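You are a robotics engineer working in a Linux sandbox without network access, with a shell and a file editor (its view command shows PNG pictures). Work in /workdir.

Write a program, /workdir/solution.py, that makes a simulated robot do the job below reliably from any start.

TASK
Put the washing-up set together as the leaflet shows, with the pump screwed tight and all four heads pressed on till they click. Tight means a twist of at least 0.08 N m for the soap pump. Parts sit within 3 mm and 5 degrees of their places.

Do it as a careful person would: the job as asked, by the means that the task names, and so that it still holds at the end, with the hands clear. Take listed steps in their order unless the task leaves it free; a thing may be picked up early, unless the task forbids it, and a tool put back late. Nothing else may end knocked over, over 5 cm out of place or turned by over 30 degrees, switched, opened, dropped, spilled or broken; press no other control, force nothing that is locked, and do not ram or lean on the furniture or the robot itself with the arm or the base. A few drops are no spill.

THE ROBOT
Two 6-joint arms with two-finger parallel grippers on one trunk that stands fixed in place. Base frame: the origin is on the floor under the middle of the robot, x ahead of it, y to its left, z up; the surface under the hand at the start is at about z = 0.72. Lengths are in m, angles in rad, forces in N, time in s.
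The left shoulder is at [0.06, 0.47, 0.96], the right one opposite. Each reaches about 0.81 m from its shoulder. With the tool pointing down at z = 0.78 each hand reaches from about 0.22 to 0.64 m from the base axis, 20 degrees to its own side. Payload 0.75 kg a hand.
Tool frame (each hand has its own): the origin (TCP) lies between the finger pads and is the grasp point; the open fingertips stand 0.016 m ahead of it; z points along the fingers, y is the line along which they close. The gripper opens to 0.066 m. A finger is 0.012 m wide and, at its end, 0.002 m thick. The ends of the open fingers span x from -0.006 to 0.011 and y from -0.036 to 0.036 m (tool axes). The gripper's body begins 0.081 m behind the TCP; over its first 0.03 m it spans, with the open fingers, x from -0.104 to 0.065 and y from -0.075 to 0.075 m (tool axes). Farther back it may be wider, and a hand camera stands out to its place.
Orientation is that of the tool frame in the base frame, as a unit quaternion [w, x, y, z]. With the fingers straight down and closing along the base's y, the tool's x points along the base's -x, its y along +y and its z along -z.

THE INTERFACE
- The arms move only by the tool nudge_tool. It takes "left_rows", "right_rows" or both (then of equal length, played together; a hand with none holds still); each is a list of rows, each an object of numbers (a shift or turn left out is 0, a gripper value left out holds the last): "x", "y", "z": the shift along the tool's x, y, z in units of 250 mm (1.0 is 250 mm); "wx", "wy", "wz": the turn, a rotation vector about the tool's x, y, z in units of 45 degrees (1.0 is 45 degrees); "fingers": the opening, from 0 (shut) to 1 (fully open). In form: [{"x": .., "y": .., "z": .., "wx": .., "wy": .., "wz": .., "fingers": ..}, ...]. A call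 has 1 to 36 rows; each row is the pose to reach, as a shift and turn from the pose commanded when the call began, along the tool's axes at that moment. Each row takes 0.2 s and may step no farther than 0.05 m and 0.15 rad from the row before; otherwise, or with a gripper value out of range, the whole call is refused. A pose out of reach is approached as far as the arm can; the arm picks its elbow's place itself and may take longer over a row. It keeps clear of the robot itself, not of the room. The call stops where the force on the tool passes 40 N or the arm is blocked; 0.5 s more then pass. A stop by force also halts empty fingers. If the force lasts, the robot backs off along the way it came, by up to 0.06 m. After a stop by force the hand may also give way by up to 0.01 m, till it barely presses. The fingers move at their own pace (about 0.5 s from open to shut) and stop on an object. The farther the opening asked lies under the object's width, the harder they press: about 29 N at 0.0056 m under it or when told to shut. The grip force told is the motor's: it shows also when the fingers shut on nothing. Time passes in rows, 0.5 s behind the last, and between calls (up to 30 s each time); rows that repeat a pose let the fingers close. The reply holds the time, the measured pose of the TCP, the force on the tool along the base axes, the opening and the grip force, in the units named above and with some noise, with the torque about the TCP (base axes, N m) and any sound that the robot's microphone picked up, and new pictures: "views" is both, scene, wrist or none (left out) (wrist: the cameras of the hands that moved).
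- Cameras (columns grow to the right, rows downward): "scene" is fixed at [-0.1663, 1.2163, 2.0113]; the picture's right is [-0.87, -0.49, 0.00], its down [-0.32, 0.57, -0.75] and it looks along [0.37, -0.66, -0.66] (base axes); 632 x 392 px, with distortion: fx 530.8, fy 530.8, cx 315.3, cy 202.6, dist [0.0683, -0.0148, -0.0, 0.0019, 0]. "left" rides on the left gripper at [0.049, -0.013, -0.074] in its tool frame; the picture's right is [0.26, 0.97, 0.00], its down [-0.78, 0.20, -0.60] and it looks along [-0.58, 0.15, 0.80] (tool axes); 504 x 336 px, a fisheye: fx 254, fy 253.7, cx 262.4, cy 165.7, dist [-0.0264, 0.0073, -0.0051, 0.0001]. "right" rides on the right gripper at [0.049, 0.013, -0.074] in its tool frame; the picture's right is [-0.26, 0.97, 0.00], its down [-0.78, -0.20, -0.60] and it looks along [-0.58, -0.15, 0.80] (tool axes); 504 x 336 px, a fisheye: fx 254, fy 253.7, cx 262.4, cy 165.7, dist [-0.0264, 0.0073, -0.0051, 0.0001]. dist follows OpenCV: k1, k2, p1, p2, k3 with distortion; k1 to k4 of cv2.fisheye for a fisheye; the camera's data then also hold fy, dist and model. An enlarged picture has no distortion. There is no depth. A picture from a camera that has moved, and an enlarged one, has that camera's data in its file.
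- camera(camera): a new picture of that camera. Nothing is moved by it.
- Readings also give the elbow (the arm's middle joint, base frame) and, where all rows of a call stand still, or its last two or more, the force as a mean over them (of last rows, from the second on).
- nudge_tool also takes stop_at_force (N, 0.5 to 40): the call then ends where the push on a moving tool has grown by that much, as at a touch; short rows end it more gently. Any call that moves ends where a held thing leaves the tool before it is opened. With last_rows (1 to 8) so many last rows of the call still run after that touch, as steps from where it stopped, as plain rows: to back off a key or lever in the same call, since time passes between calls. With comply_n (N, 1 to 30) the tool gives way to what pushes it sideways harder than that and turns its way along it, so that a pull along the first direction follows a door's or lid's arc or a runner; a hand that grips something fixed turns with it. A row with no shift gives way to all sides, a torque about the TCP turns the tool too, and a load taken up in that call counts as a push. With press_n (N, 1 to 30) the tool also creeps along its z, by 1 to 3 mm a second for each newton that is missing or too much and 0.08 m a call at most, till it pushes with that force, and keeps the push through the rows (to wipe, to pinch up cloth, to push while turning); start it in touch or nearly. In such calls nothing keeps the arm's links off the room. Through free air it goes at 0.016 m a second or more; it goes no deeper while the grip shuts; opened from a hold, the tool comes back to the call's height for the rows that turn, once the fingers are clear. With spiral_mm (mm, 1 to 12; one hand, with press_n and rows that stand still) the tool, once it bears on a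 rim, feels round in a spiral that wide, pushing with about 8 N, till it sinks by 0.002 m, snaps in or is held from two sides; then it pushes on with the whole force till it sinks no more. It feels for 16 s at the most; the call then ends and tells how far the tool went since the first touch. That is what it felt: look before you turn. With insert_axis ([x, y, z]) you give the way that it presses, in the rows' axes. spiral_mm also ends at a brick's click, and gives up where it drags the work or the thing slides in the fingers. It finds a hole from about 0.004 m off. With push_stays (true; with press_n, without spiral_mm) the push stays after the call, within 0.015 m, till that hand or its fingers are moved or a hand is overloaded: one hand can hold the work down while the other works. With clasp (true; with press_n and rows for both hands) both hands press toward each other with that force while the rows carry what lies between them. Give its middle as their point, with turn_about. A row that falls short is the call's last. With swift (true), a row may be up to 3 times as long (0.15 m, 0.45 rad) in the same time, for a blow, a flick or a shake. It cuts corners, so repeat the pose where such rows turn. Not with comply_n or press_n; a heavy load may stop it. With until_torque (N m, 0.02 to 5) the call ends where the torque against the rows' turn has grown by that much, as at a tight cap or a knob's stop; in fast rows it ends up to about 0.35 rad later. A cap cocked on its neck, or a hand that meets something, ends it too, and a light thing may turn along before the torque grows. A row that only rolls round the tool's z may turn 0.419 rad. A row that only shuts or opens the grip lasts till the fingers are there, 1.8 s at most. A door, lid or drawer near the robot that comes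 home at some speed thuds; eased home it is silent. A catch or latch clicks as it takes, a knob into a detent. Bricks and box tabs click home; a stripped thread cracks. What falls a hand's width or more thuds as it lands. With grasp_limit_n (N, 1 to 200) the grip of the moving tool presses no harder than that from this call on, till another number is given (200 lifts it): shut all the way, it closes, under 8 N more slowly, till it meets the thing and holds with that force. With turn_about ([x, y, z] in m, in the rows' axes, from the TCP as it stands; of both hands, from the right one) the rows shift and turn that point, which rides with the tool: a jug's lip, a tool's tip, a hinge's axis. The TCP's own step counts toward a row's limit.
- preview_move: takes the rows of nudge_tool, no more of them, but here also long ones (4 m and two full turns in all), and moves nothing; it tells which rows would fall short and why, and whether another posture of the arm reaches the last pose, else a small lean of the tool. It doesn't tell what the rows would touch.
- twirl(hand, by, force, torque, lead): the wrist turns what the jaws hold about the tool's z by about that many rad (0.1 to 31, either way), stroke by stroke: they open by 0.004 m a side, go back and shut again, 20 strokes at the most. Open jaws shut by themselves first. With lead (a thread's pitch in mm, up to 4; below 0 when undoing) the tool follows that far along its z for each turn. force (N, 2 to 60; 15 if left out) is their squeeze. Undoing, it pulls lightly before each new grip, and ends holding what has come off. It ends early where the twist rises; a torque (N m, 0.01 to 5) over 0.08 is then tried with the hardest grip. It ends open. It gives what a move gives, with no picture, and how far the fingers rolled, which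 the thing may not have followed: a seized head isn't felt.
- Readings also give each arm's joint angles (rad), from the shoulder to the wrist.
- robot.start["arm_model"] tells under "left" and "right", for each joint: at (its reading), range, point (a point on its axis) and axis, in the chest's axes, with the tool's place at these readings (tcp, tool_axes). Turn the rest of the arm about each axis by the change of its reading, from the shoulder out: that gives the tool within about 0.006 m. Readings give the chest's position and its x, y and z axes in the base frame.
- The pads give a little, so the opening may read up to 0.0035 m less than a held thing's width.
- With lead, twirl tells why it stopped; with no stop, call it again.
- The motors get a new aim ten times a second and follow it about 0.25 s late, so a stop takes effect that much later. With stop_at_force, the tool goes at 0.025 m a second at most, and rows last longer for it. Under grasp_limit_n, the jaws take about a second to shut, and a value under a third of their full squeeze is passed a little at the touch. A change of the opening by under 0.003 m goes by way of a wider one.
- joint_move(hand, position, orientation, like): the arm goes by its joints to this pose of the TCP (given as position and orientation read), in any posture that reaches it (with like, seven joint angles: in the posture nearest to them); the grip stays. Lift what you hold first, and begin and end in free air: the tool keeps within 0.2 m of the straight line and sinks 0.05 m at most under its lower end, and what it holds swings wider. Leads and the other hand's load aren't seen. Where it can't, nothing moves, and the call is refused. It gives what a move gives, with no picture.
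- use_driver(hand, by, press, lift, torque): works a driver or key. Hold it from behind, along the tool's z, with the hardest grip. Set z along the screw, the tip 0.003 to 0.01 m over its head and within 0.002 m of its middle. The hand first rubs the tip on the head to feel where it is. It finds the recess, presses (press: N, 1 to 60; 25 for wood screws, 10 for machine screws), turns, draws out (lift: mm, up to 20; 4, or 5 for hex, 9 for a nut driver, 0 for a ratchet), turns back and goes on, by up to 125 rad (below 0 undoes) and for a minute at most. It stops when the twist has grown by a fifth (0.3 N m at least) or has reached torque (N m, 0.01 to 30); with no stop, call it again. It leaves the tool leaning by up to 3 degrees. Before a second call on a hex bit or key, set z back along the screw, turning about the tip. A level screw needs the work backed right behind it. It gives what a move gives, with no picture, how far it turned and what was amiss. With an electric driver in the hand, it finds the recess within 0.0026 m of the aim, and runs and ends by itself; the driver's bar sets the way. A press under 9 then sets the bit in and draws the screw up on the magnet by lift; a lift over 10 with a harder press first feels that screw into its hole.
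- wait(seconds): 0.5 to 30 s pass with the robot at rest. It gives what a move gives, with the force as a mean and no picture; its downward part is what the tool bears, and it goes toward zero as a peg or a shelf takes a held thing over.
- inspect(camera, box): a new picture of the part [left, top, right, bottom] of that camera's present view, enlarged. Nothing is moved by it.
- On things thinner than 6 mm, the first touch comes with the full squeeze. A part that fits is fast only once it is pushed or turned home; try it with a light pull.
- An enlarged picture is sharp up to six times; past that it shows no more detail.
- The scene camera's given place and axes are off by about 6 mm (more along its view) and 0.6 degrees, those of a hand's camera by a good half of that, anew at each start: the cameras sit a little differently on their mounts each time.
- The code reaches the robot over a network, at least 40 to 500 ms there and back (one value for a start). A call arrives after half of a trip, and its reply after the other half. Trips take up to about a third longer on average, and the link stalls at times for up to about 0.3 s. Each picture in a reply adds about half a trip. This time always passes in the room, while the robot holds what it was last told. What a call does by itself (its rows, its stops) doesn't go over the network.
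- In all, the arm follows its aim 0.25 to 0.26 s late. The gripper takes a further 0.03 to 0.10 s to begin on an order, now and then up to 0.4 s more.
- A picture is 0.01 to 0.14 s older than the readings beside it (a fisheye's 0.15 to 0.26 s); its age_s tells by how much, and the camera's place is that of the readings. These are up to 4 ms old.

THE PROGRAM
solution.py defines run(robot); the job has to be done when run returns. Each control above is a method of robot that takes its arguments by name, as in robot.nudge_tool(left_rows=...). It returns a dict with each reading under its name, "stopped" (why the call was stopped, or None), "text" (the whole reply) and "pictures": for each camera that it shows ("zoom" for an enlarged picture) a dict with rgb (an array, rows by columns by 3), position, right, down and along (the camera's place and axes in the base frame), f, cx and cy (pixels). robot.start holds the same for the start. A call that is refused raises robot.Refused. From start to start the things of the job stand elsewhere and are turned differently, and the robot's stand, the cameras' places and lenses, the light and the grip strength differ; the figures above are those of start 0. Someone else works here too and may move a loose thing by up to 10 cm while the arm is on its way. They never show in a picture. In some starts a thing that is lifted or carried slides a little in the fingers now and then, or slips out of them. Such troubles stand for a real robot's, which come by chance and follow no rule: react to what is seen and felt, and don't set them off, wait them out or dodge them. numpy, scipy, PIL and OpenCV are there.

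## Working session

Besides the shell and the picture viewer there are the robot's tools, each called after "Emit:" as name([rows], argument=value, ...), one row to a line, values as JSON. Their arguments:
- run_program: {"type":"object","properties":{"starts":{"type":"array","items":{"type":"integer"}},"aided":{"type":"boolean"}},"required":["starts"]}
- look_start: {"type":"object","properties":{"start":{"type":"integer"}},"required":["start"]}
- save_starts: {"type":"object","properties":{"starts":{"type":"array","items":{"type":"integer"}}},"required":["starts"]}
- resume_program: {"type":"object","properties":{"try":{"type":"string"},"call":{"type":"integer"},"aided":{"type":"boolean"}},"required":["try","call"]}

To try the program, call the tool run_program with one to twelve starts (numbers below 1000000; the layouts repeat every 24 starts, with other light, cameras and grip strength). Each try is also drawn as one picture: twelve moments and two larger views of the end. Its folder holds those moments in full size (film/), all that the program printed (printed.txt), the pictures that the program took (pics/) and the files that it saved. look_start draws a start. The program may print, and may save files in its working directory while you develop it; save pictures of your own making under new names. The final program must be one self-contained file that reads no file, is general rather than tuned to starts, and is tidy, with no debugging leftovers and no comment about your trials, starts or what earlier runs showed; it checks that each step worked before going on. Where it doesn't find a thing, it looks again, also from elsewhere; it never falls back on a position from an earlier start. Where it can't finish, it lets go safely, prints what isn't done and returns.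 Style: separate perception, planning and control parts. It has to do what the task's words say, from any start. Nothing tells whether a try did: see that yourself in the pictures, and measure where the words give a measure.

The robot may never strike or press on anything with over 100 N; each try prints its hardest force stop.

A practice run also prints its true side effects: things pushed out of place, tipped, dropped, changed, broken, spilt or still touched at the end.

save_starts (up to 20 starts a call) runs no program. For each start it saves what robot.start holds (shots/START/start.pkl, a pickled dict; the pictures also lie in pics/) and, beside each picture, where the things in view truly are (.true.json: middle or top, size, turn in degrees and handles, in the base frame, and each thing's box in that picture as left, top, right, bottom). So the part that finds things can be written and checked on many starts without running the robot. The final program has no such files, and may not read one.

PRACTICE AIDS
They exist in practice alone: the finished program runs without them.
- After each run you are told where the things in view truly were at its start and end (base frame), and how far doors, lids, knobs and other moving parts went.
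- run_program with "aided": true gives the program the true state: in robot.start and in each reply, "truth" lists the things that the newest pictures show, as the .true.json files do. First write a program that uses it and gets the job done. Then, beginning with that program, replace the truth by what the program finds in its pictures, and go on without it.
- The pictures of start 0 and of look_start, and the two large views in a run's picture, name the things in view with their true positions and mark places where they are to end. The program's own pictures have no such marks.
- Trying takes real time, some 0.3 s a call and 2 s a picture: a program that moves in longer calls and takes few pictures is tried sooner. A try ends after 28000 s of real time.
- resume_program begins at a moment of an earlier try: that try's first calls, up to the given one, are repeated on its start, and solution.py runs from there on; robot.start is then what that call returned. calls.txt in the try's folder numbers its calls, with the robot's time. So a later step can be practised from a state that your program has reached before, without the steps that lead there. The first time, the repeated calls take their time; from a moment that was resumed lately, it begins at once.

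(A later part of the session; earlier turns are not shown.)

```bash
cd /workdir && ls && wc -l src/*.py && cat build.sh && cat dev/fake.py && cat dev/x9.py && cat dev/fakex.py
```

```text
build.sh
dev
n.sh
pics
rep.py
runs
shots
show.py
solution.py
src
start0
tmp
   130 src/a_geometry.py
   128 src/b_shape.py
   244 src/c_parts.py
    83 src/d_arm.py
    96 src/e_belief.py
   283 src/f_vision.py
   254 src/g_world.py
   205 src/h_finding.py
   249 src/i_routes.py
   253 src/j_grasps.py
   202 src/k_motion.py
   167 src/l_scout.py
   167 src/m_hands.py
   188 src/n_fitting.py
   250 src/o_job.py
  2899 total
#!/bin/bash
# build.sh [experiment file]: with an argument, a logged development build
cd /workdir
if [ -z "$1" ]; then cat src/*.py > solution.py; else cat src/*.py | sed 's/^def run(robot)/def main(robot)/' | cat - dev/harness.py "$@" > solution.py; fi
python -c "import solution" && wc -l solution.py
"""kinematic stand-in robot with blank pictures, to catch crashes"""
import sys,pickle,os;sys.path.insert(0,'/workdir')
import solution as S,numpy as np
from scipy.spatial.transform import Rotation
class Fake:
    class Refused(Exception):pass
    def __init__(s,run):
        s.start=pickle.load(open(f'/workdir/shots/{run}/start.pkl','rb'));s.P=dict(S.World(s.start).readings);s.w={h:.066 for h in s.P}
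        import json,glob;s.start['truth']=json.load(open(f'/workdir/shots/{run}/pics/000_scene.true.json'))['things']
    def reply(s):
        r={k:v for k,v in s.start.items() if k!='pictures'};r['stopped']=None;r['text']=''
        for h,P in s.P.items():
            q=Rotation.from_matrix(P[:3,:3]).as_quat();r[h+'_orientation']=q[[3,0,1,2]];r[h+'_position']=P[:3,3];r[h+'_gripper_width']=s.w[h]
        return r
    def nudge_tool(s,**k):
        for h in s.P:
            P0=s.P[h]
            for row in k.get(h+'_rows',[]):
                P=P0@S.pose(S.rot(np.array([row['wx'],row['wy'],row['wz']])*np.pi/4),np.array([row['x'],row['y'],row['z']])*.25)
                t=S.twist_between(s.P[h],P);assert S.norm(t[:3])<=.05 and S.norm(t[3:])<=.15,t
                s.P[h]=P;s.w[h]=row.get('fingers',s.w[h]/.066)*.066
        return s.reply()
    def inspect(s,camera,box):
        C=s.P[camera]@S.ARMS[camera].mount
        return dict(pictures=dict(zoom=dict(rgb=np.full((504,504,3),99,np.uint8),f=480,cx=252,cy=340,position=C[:3,3],right=C[:3,0],down=C[:3,1],along=C[:3,2])))
os.chdir('/workdir/tmp');S.run(Fake(sys.argv[1]))
# stress test: injected drops; a failed seat is skipped
hook(Job, 'finish', before=lambda s: save_state(s, 'end'))
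STRESS = dict(rng=None, done=set(), lifted=set())
def rng():
    if STRESS['rng'] is None: STRESS['rng'] = np.random.default_rng(int(abs(sum(REC.start['left_wrist_force']) * 1e4 + REC.start['left_position'][0] * 1e6)))
    return STRESS['rng']
_travel = Motion.travel
def travel(self, goals, opening=None):
    side = next(iter(goals)); part = self.world.held.get(side)
    if part and part not in STRESS['done']:
        STRESS['done'].add(part)
        if rng().random() < P_DROP:
            path = plan_route(self.world, Relief(self.world), side, goals[side], True)
            if path is not None:
                k = max(2, int(len(path) * rng().random())); self.play({side: list(path[:k])})
                note('INJECT drop', part.name, k, len(path), (self.world.middle(part) / MM).round())
                self.grip(side, self.world.openings[side] + 12 * MM); self.grip(side, 0)
                note('INJECT fell', [(t['centre'], t.get('tilt')) for t in REC.truth.get(TRUE_NAMES[part.name], [])])
                raise Trouble('injected drop')
    return _travel(self, goals, opening)
Motion.travel = travel
_lift = Hands._lift
def lift(self, side, part, height):
    if part not in STRESS['lifted']:
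        STRESS['lifted'].add(part)
        if rng().random() < P_BACK:
            note('INJECT put back', part.name); self._as_expected = lambda *a: False
            try: return _lift(self, side, part, height)
            finally: del self._as_expected
    return _lift(self, side, part, height)
Hands._lift = lift
_complete = Job.complete
def complete(self, seat):
    if seat.on is not STAND and not self.world.in_seat(SEATS[seat.on]): return note('SKIPPED', seat.part.name)
    try: _complete(self, seat)
    except Trouble as t:
        note('FAILED', seat.part.name, t); _print('FAILED', seat.part.name, t)
        for part in list(self.world.held.values()):
            with suppress(Trouble): self.attempt(self.clear_away, part, [self.world.pose(STAND)], tries=1)
Job.complete = complete
_inspect = Job.inspect
Job.inspect = lambda s, seat, limit: _inspect(s, seat, limit) if s.world.in_seat(seat) else None
_print = print
def print(*a):
    if not str(a[0]).startswith(('Trouble', 'Not done')): _print(*a)
P_DROP, P_BACK = 0.3, 0.15
# offline crash test: perfect vision
import os
_L = pickle.load(open('/workdir/tmp/labels.pkl', 'rb'))['013_start' + os.environ['LAY']]
Eyes.follow = lambda s, view, name, *a: Fit(np.eye(4), 1.0)
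Finder.find = lambda s, part, *a, **k: (s.world.pose(part) if part in s.world.known else _L[part.name], 1.0)
Finder.find_board = lambda s, part: (_L[part.name], 1.0)
hook(Motion, 'grip', lambda s, r, side, o, *a, **k: o == 0 and (REC.robot.w.__setitem__(side, JOB.hands.grasps[side].width), s.world.openings.__setitem__(side, JOB.hands.grasps[side].width)))
hook(Job, '__init__', lambda s, r, *a: globals().__setitem__('JOB', s))
_lower = Motion.advance
Motion.advance = lambda s, t, to, step: _lower(s, t, max(to, 0), step) and to >= 0
hook(Fitter, '_press', before=lambda s, *a: setattr(s.motion, 'clicks', s.motion.clicks + 1))
_stroke = Screwer._stroke
Screwer._stroke = lambda s, side, q: (_stroke(s, side, q)[0], q > 20)
```

```bash
cd /workdir && sed -i "s/r\[h+'_gripper_width'\]=s.w\[h\]/r[h+'_gripper_width']=s.w[h];r[h+'_grasp_force']=20./" dev/fake.py && cat src/m_hands.py src/o_job.py
```

```text
class Hands:
    """Takes hold of parts, passes them from hand to hand and lets go of them."""

    FULL_SQUEEZE = 200

    def __init__(self, world, eyes, motion):
        self.world, self.eyes, self.motion = world, eyes, motion
        self.grasps = {}

    def grasp_of(self, side):
        """The grasp as it is now."""
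        return self.grasps[side].at(inverse(self.world.pose(self.world.held[side])) @ self.world.tool(side))

    def reach(self, side, part, grasp, run_up=0.0):
        """Bring the open fingers round a part, and make sure that it is still there."""
        world, motion = self.world, self.motion

        def track():
            home = world.pose(part) @ grasp.hold
            return Track(side, home, -home[:3, 2], PINCH_POINT)

        motion.travel({side: track().at(grasp.back + run_up)}, grasp.opening)
        self._confirm(side, part)
        self.grasps[side] = grasp
        if not (motion.advance(track(), grasp.back - 14 * MM, 30 * MM) and self._enter(track(), grasp.back - 16 * MM)):
            raise Trouble(f"the fingers met something on their way to the {part.name}")
        world.belief.loosen(part.name, 0.1 * world.jump(part))
        self._confirm(side, part)
        motion.centre(track(), 0, 2.2 * MM, 3)
        if grasp.sink:
            motion.line(side, track().at(-grasp.sink), 3 * MM)

    def _enter(self, track, start):
        self.motion.centre(track, start, 2 * MM)
        return self.motion.advance(track, 0, 13 * MM) or self.motion.height(track) < 3 * MM

    def _confirm(self, side, part):
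        if not self._as_expected(side, part):
            raise Trouble(f"the {part.name} is not where it was")

    def _as_expected(self, side, part):
        return self.eyes.is_hidden(side, part) or self.eyes.look(side, part)[0]

    def close(self, side, part):
        """Shut the fingers; that centres the part between them and turns it square to them."""
        world, grasp = self.world, self.grasps[side]
        self.motion.grip(side, 0)
        if not self.grips(side):
            raise Trouble(f"the fingers did not get hold of the {part.name}")
        at = inverse(world.tool(side)) @ world.pose(part)
        between = at @ grasp.hold @ shift(*PINCH_POINT)
        squared = pose(rot_between(between[:3, 1], (0, 1, 0)), between[:3, 3] * [1, 0, 1]) @ shift(*-between[:3, 3])
        world.put(part, squared @ at, spread(0.3, 0.3), ARMS[side].tool)
        world.held[side] = part
        world.belief.loosen(part.name, 0.1 * world.jump(part))

    def check_hold(self, side):
        """See how the part sits in the fingers, as it may have slid."""
        world, part = self.world, self.world.held[side]
        world.belief.loosen(part.name, 0.02 * world.jump(part))
        if not self._as_expected(side, part):
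            raise Trouble(f"the {part.name} is not seen in the hand")
        if not self.grips(side):
            self.grasps[side] = replace(self.grasps[side], width=world.openings[side], firm=False)
            raise Trouble(f"the fingers have slid off their place on the {part.name}")

    def is_empty(self, side):
        return not 0.9 * MM < self.world.openings[side] or self.motion.reply[f"{side}_grasp_force"] < 3

    def grips(self, side):
        """Whether the fingers stand as far apart as their part is wide."""
        grasp, opening = self.grasps[side], self.world.openings[side]
        return not self.is_empty(side) and grasp.width - 8 * MM < opening < max(grasp.width + 5 * MM, grasp.opening - 9 * MM)

    def reach_as_planned(self, part, step):
        self.motion.park(OTHER[step.side])
        self.reach(step.side, part, step.grasp.at(inverse(self.world.pose(part)) @ step.at @ step.grasp.hold))

    def pick(self, part, step, lift):
        world, side = self.world, step.side
        racked = part in DIVIDERS and world.pose(part)[2, 2] > 0.9 and part not in world.riders(HOLDER)
        if part.reversible:
            world.relabel(part, step.at)
        self.reach_as_planned(part, step)
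        self.close(side, part)
        if racked:
            self._unrack(side, part)
            self.motion.rise(side, lift)
        elif lift:
            self._lift(side, part, lift)
        self.check_hold(side)

    def _lift(self, side, part, height):
        """A part that slides as it is lifted would be lost on the way, and is put back."""
        world, motion = self.world, self.motion
        at, hold = world.pose(part), self.grasp_of(side).hold
        motion.rise(side, height)
        seen = self._as_expected(side, part)
        if seen and self.grips(side) and norm(apply(self.grasp_of(side).hold - hold, PINCH_POINT)) < 6 * MM:
            return
        if not self.is_empty(side):
            way_back = apply(at, part.shape.middle) - world.middle(part)
            motion.advance(Track(side, shift(*way_back) @ world.tool(side), UP, PINCH_POINT), -10 * MM, 4 * MM)
        self.let_go(side)
        raise Trouble(f"the {part.name} slid in the fingers")

    def _unrack(self, side, part):
        """A divider that leans in its rails jams there and would take the board along: straighten it first."""
        world, motion = self.world, self.motion
        at, hold, board = world.pose(part), self.grasp_of(side).hold, world.pose(BEECH)
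        for lean in (1.5, 0, 3):
            upright = pose(rot_between(at[:3, 2], UP + lean * DEG * board[:3, 0]) @ at[:3, :3], at[:3, 3])
            for height in (1, 6, 13, 22):
                motion.line(side, shift(z=height * MM) @ upright @ hold, 3 * MM)
                motion.learn(side)
            seen = self.eyes.look(side, BEECH, focus=circle_about(at[:3, 3], 0.07))[0]
            if seen and apply(world.pose(BEECH) @ inverse(board), at[:3, 3])[2] - at[2, 3] < 9 * MM:
                return
            world.put(BEECH, board, spread((5, 5, 0.5), (0.2, 0.2, 2)))
        motion.line(side, at @ hold, 3 * MM)
        self.let_go(side)
        raise Trouble(f"the {part.name} sticks in its rails")

    def slide_stand(self, step, goal):
        """The stand is too heavy to lift, so it is drawn over the table by its middle socket."""
        world, motion, side = self.world, self.motion, step.side
        motion.park(OTHER[side])
        self.reach(side, STAND, step.grasp)
        motion.grip(side, 0)
        aim = shift(z=2 * MM) @ world.tool(side)
        for _ in range(8):
            way = goal - world.pose(STAND)[:2, 3]
            if norm(way) < 10 * MM or not self.grips(side):
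                break
            before, aim = world.tool(side), shift(*unit(way) * min(norm(way), 0.06)) @ aim
            motion.line(side, aim, 6 * MM)
            gone = -motion.miss(side, before, PINCH_POINT)
            world.put(STAND, shift(*gone[:2]) @ world.pose(STAND), spread((4, 4, 0.3), (0.2, 0.2, 5)))
            self._confirm(side, STAND)
        self.let_go(side)

    def hand_over(self, giver, step):
        world, part = self.world, self.world.held[giver]
        self.motion.park(step.side)
        self.motion.travel({giver: step.at @ self.grasp_of(giver).hold})
        self.check_hold(giver)
        self.reach(step.side, part, step.grasp, 30 * MM)
        self.close(step.side, part)
        del world.held[giver]
        self.let_go(giver, run_out=30 * MM)
        self.motion.park(giver)
        self.check_hold(step.side)

    def let_go(self, side, run_out=0.0):
        """Open the fingers a little and draw them off the part."""
        world, motion, grasp = self.world, self.motion, self.grasps[side]
        if side in world.held:
            part = world.held.pop(side)
            if world.belief.nodes[part.name].parent == ARMS[side].tool:
                world.belief.attach(part.name, None)
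                world.belief.loosen(part.name, spread(1.5, 2))
        motion.relax(side)
        motion.grip(side, grasp.parting, grasp_limit_n=self.FULL_SQUEEZE)
        del self.grasps[side]
        motion.line(side, world.tool(side) @ shift(z=-grasp.back - run_out), 10 * MM)


# ======================================================================================
# Control: the job
# ======================================================================================

class Job:
    """Works through the leaflet."""

    DETOUR = 2.0
    CENTRED = 1.7 * MM, 3 * DEG         # a part just put in a roomy seat is set right if it is farther off its place
    NEAR = 2.4 * MM, 4 * DEG            # the same for any other part
    ASTRAY = 9 * MM, 25 * DEG           # a part that is farther off is not in its seat at all

    def __init__(self, robot):
        self.world = World(robot.start)
        self.eyes, self.motion = Eyes(robot, self.world), Motion(robot, self.world)
        self.scout = Scout(self.world, self.eyes, self.motion)
        self.hands = Hands(self.world, self.eyes, self.motion)
        self.fitter = Fitter(self.world, self.eyes, self.motion, self.scout, self.hands)
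        self.screwer = Screwer(self.world, self.eyes, self.motion, self.hands)
        self.to_do = list(LEAFLET)

    def work(self):
        for part in self.attempt(self.scout.take_stock, tries=3):
            with suppress(Trouble):
                self.attempt(self.scout.locate, part, tries=1)
        for part in LOOSE:
            with suppress(Trouble):
                self.attempt(self.secure, part, tries=2)
        self.attempt(self.bring_stand_near)
        for seat in LEAFLET:
            self.complete(seat)
            self.to_do.remove(seat)
            if seat.part is BLOCKS["pink"] or not self.to_do:
                self.review()

    def complete(self, seat):
        self.attempt(self.fit, seat, tries=7, then=self.check_stand)
        if seat.joint == "screw":
            self.attempt(self.tighten, seat, then=self.check_stand)
        if seat.part in (PUMP, PUMP_HEAD):
            self.inspect(SEATS[DISPENSER], self.CENTRED)
        elif seat.joint == "loose":
            self.attempt(self.set_right, seat, self.CENTRED if seat.roomy else self.NEAR, then=self.check_stand)

    def review(self):
        for seat in LEAFLET:
            if seat.roomy and seat not in self.to_do:
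                self.inspect(seat, self.NEAR)

    def inspect(self, seat, limit):
        """See to a part that later steps may have nudged."""
        self.attempt(self.scout.check, seat)
        self.attempt(self.set_right, seat, limit, then=self.check_stand)

    def attempt(self, action, *arguments, tries=5, then=None):
        """Do something; after each trouble get clear, do what is to be done then, and begin again."""
        for count in range(tries):
            try:
                if count and then:
                    then()
                return action(*arguments)
            except Trouble as trouble:
                print(f"Trouble: {trouble}.")
                self.recover()
                if count == tries - 1:
                    raise

    def recover(self):
        """Get the hands into free air, with whatever they still hold."""
        world, hands = self.world, self.hands
        for side in sorted(hands.grasps, key=lambda s: s in world.held):
            part = world.held.get(side)
            with suppress(Trouble):
                if part and not hands.is_empty(side):
                    points = apply(world.pose(part), part.spots[0])
                    sunk = (Relief(world).layers[Relief.cells(points)][:, 4] - points[:, 2]).max()
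                    self.motion.relax(side)
                    self.motion.rise(side, max(sunk + 20 * MM, 0))
                else:
                    if part:
                        world.forget(part)
                    hands.let_go(side)

    def finish(self):
        """Put down what is still in a hand, and take the hands away."""
        for part in list(self.world.held.values()):
            with suppress(Trouble):
                self.attempt(self.clear_away, part, [self.world.pose(STAND)], tries=1)
        for side in [*ARMS, *ARMS]:
            with suppress(Trouble):
                self.motion.park(side)
        if self.to_do:
            print("Not done: " + ", ".join(f"{seat.part.name} on {seat.on.name}" for seat in self.to_do) + ".")
        else:
            print("The washing-up set is put together.")

    def secure(self, part):
        """Put a part that might roll off the table in a safe place."""
        world = self.world
        if part in world.known and (world.holder_of(part) or world.is_perched(part)):
            self.clear_away(part, stand_way(world, plan_stand(world)))

    def check_stand(self):
        """See that the stand is still there, and in reach."""
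        self.motion.park(*sorted(ARMS, key=lambda side: side in self.world.held))
        if self.world.held:
            self.scout.locate(STAND)
        else:
            self.bring_stand_near()

    def bring_stand_near(self):
        """Slide the stand to where both arms can work on it."""
        world = self.world
        self.scout.locate(STAND)
        for _ in range(3):
            goal = plan_stand(world)
            if norm(goal - world.pose(STAND)[:2, 3]) < 12 * MM:
                return
            strays = [part for part in LOOSE if part not in world.riders(STAND)]
            for part in in_stands_way(world, goal, strays, 28 * MM):
                self.attempt(self.clear_away, part, stand_way(world, goal))
            step = GraspPlanner(world, STAND, world.pose(STAND), 0, exact=False).drawing(stand_way(world, goal)[-1])
            if not step.side:
                return
            self.hands.slide_stand(step, goal)
            self.scout.locate(STAND)

    def clear_away(self, part, keep_clear):
        if not self.world.holder_of(part):
            self.scout.locate(part)
        self.move_aside(part, *self.plan_aside(part, keep_clear))

    def plan_aside(self, part, keep_clear, for_sides=tuple(ARMS)):
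        places, costs = free_places(self.world, part, keep_clear, for_sides)
        for grasps in (grasps_of, makeshift_grasps_of):
            planner = GraspPlanner(self.world, part, places, 30 * MM, False, grasps, costs)
            step = planner.picking(may_pass=False)
            if step.side:
                break
        return planner, step

    def move_aside(self, part, planner, step):
        if not self.world.holder_of(part):
            if not step.side:
                raise Trouble(f"the {part.name} cannot be gripped where it lies")
            self.hands.pick(part, step, planner.LIFT)
        side = self.world.holder_of(part)
        step = planner.placing(side, self.hands.grasp_of(side))
        if not step.side:
            raise Trouble(f"there is no place to put the {part.name}")
        self.fitter.set_down(step.side, step.at)

    def fetch(self, seat):
        """Take the part up; one that lies awkwardly is first put in a better spot."""
        world, part = self.world, seat.part
        for detours in range(4):
            self.scout.locate(part)
            planner = GraspPlanner(world, part, world.seated_pose(seat), seat.hover)
            able = [side for side in ARMS if cheapest(planner.placings[side]).side]
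            if not able:
                raise Trouble(f"no hand reaches the place of the {part.name}")
            step = planner.picking()
            if step.cost > self.DETOUR + 1.5 + 3 * detours:
                planner, aside = self.plan_aside(part, [world.pose(STAND)], able if detours else ARMS)
                if aside.cost + self.DETOUR <= step.cost:
                    self.move_aside(part, planner, aside)
                    continue
            return self.hands.pick(part, step, GraspPlanner.LIFT)
        raise Trouble(f"there is no good grip for the {part.name}")

    def fit(self, seat):
        """Get a part into its seat, from wherever it is by now."""
        world = self.world
        if not world.in_seat(seat):
            if not world.holder_of(seat.part):
                self.fetch(seat)
            step = self.make_ready(seat)
            self.fitter.insert(step.side, seat, step.at)
        self.verify(seat)

    def make_ready(self, seat):
        """Plan how the held part goes in, and pass it to the other hand if that is better."""
        world, hands, side = self.world, self.hands, self.world.holder_of(seat.part)
        planner = GraspPlanner(world, seat.part, world.seated_pose(seat), seat.hover)
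        step = Step()
        if self.eyes.look(side, seat.part)[0]:
            step = planner.placing(side, hands.grasp_of(side))
            passing = planner.passing(side, hands.grasp_of(side), step.cost)
            if passing.side:
                hands.hand_over(side, passing)
                step = planner.placing(passing.side, hands.grasp_of(passing.side))
        if not step.side:
            self.clear_away(seat.part, [world.pose(STAND)])
            raise Trouble(f"the {seat.part.name} could not be fitted as it was held")
        return step

    def verify(self, seat):
        """Make sure that a part is in its seat, from where the cameras are or else from new viewpoints."""
        world, focus = self.world, self.scout.joint_of(seat)
        seen = sum(self.eyes.look(side, seat.on, seat.part, focus=focus)[1] for side in ARMS)
        if seen < 2:
            seen = self.scout.check(seat)
        astray = np.any(np.subtract(world.misfit(seat), (seat.proud * MM, 0)) > self.ASTRAY)
        if (astray or not seen) and seat.joint != "click":
            world.belief.attach(seat.part.name, None)
            raise Trouble(f"the {seat.part.name} is not in its place")

    def tighten(self, seat):
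        if not self.world.in_seat(seat):
            self.fit(seat)
        step = self.screwer.plan()
        if not step.side:
            raise Trouble("the pump cannot be reached from above")
        self.screwer.screw(seat, step)
        self.scout.watch(step.side, seat)
        if self.world.misfit(seat)[0] > 4 * MM:
            raise Trouble("the pump is tight before it is all the way down")

    def set_right(self, seat, limit):
        """Take hold of a part that a second look too finds askew in its seat, and centre it."""
        world = self.world

        def sits_right():
            return np.all(np.less(world.misfit(seat), limit))

        if not world.in_seat(seat):
            self.fit(seat)
        for _ in range(5):
            if sits_right() or self.scout.check(seat) and sits_right():
                return
            step = GraspPlanner(world, seat.part, world.pose(seat.part), 0).picking(0, may_pass=False)
            if not step.side:
                break
            self.hands.pick(seat.part, step, 0)
            self.fitter.adjust(step.side, seat)
            self.verify(seat)
        distance, angle = world.misfit(seat)
        print(f"The {seat.part.name} sits {distance / MM:.1f} mm and {angle / DEG:.1f} degrees from its place.")


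def run(robot):
    job = Job(robot)
    try:
        job.work()
    except Trouble as trouble:
        print(f"Giving up: {trouble}.")
    finally:
        job.finish()
```

```bash
cd /workdir && export LAY=4; ./build.sh dev/hooks.py dev/fakex.py dev/x6.py && time python dev/fake.py $LAY 2>&1 | tail -20 | cut -c1-200
```

```text
3041 solution.py
The washing-up set is put together.
calls 1126 real 97 in calls 0 cpu 128 MB 231
real	1m37.103s
user	2m7.437s
sys	0m0.827s
```

```bash
cd /workdir && ./build.sh dev/hooks.py dev/x9.py
```

```text
3073 solution.py
```

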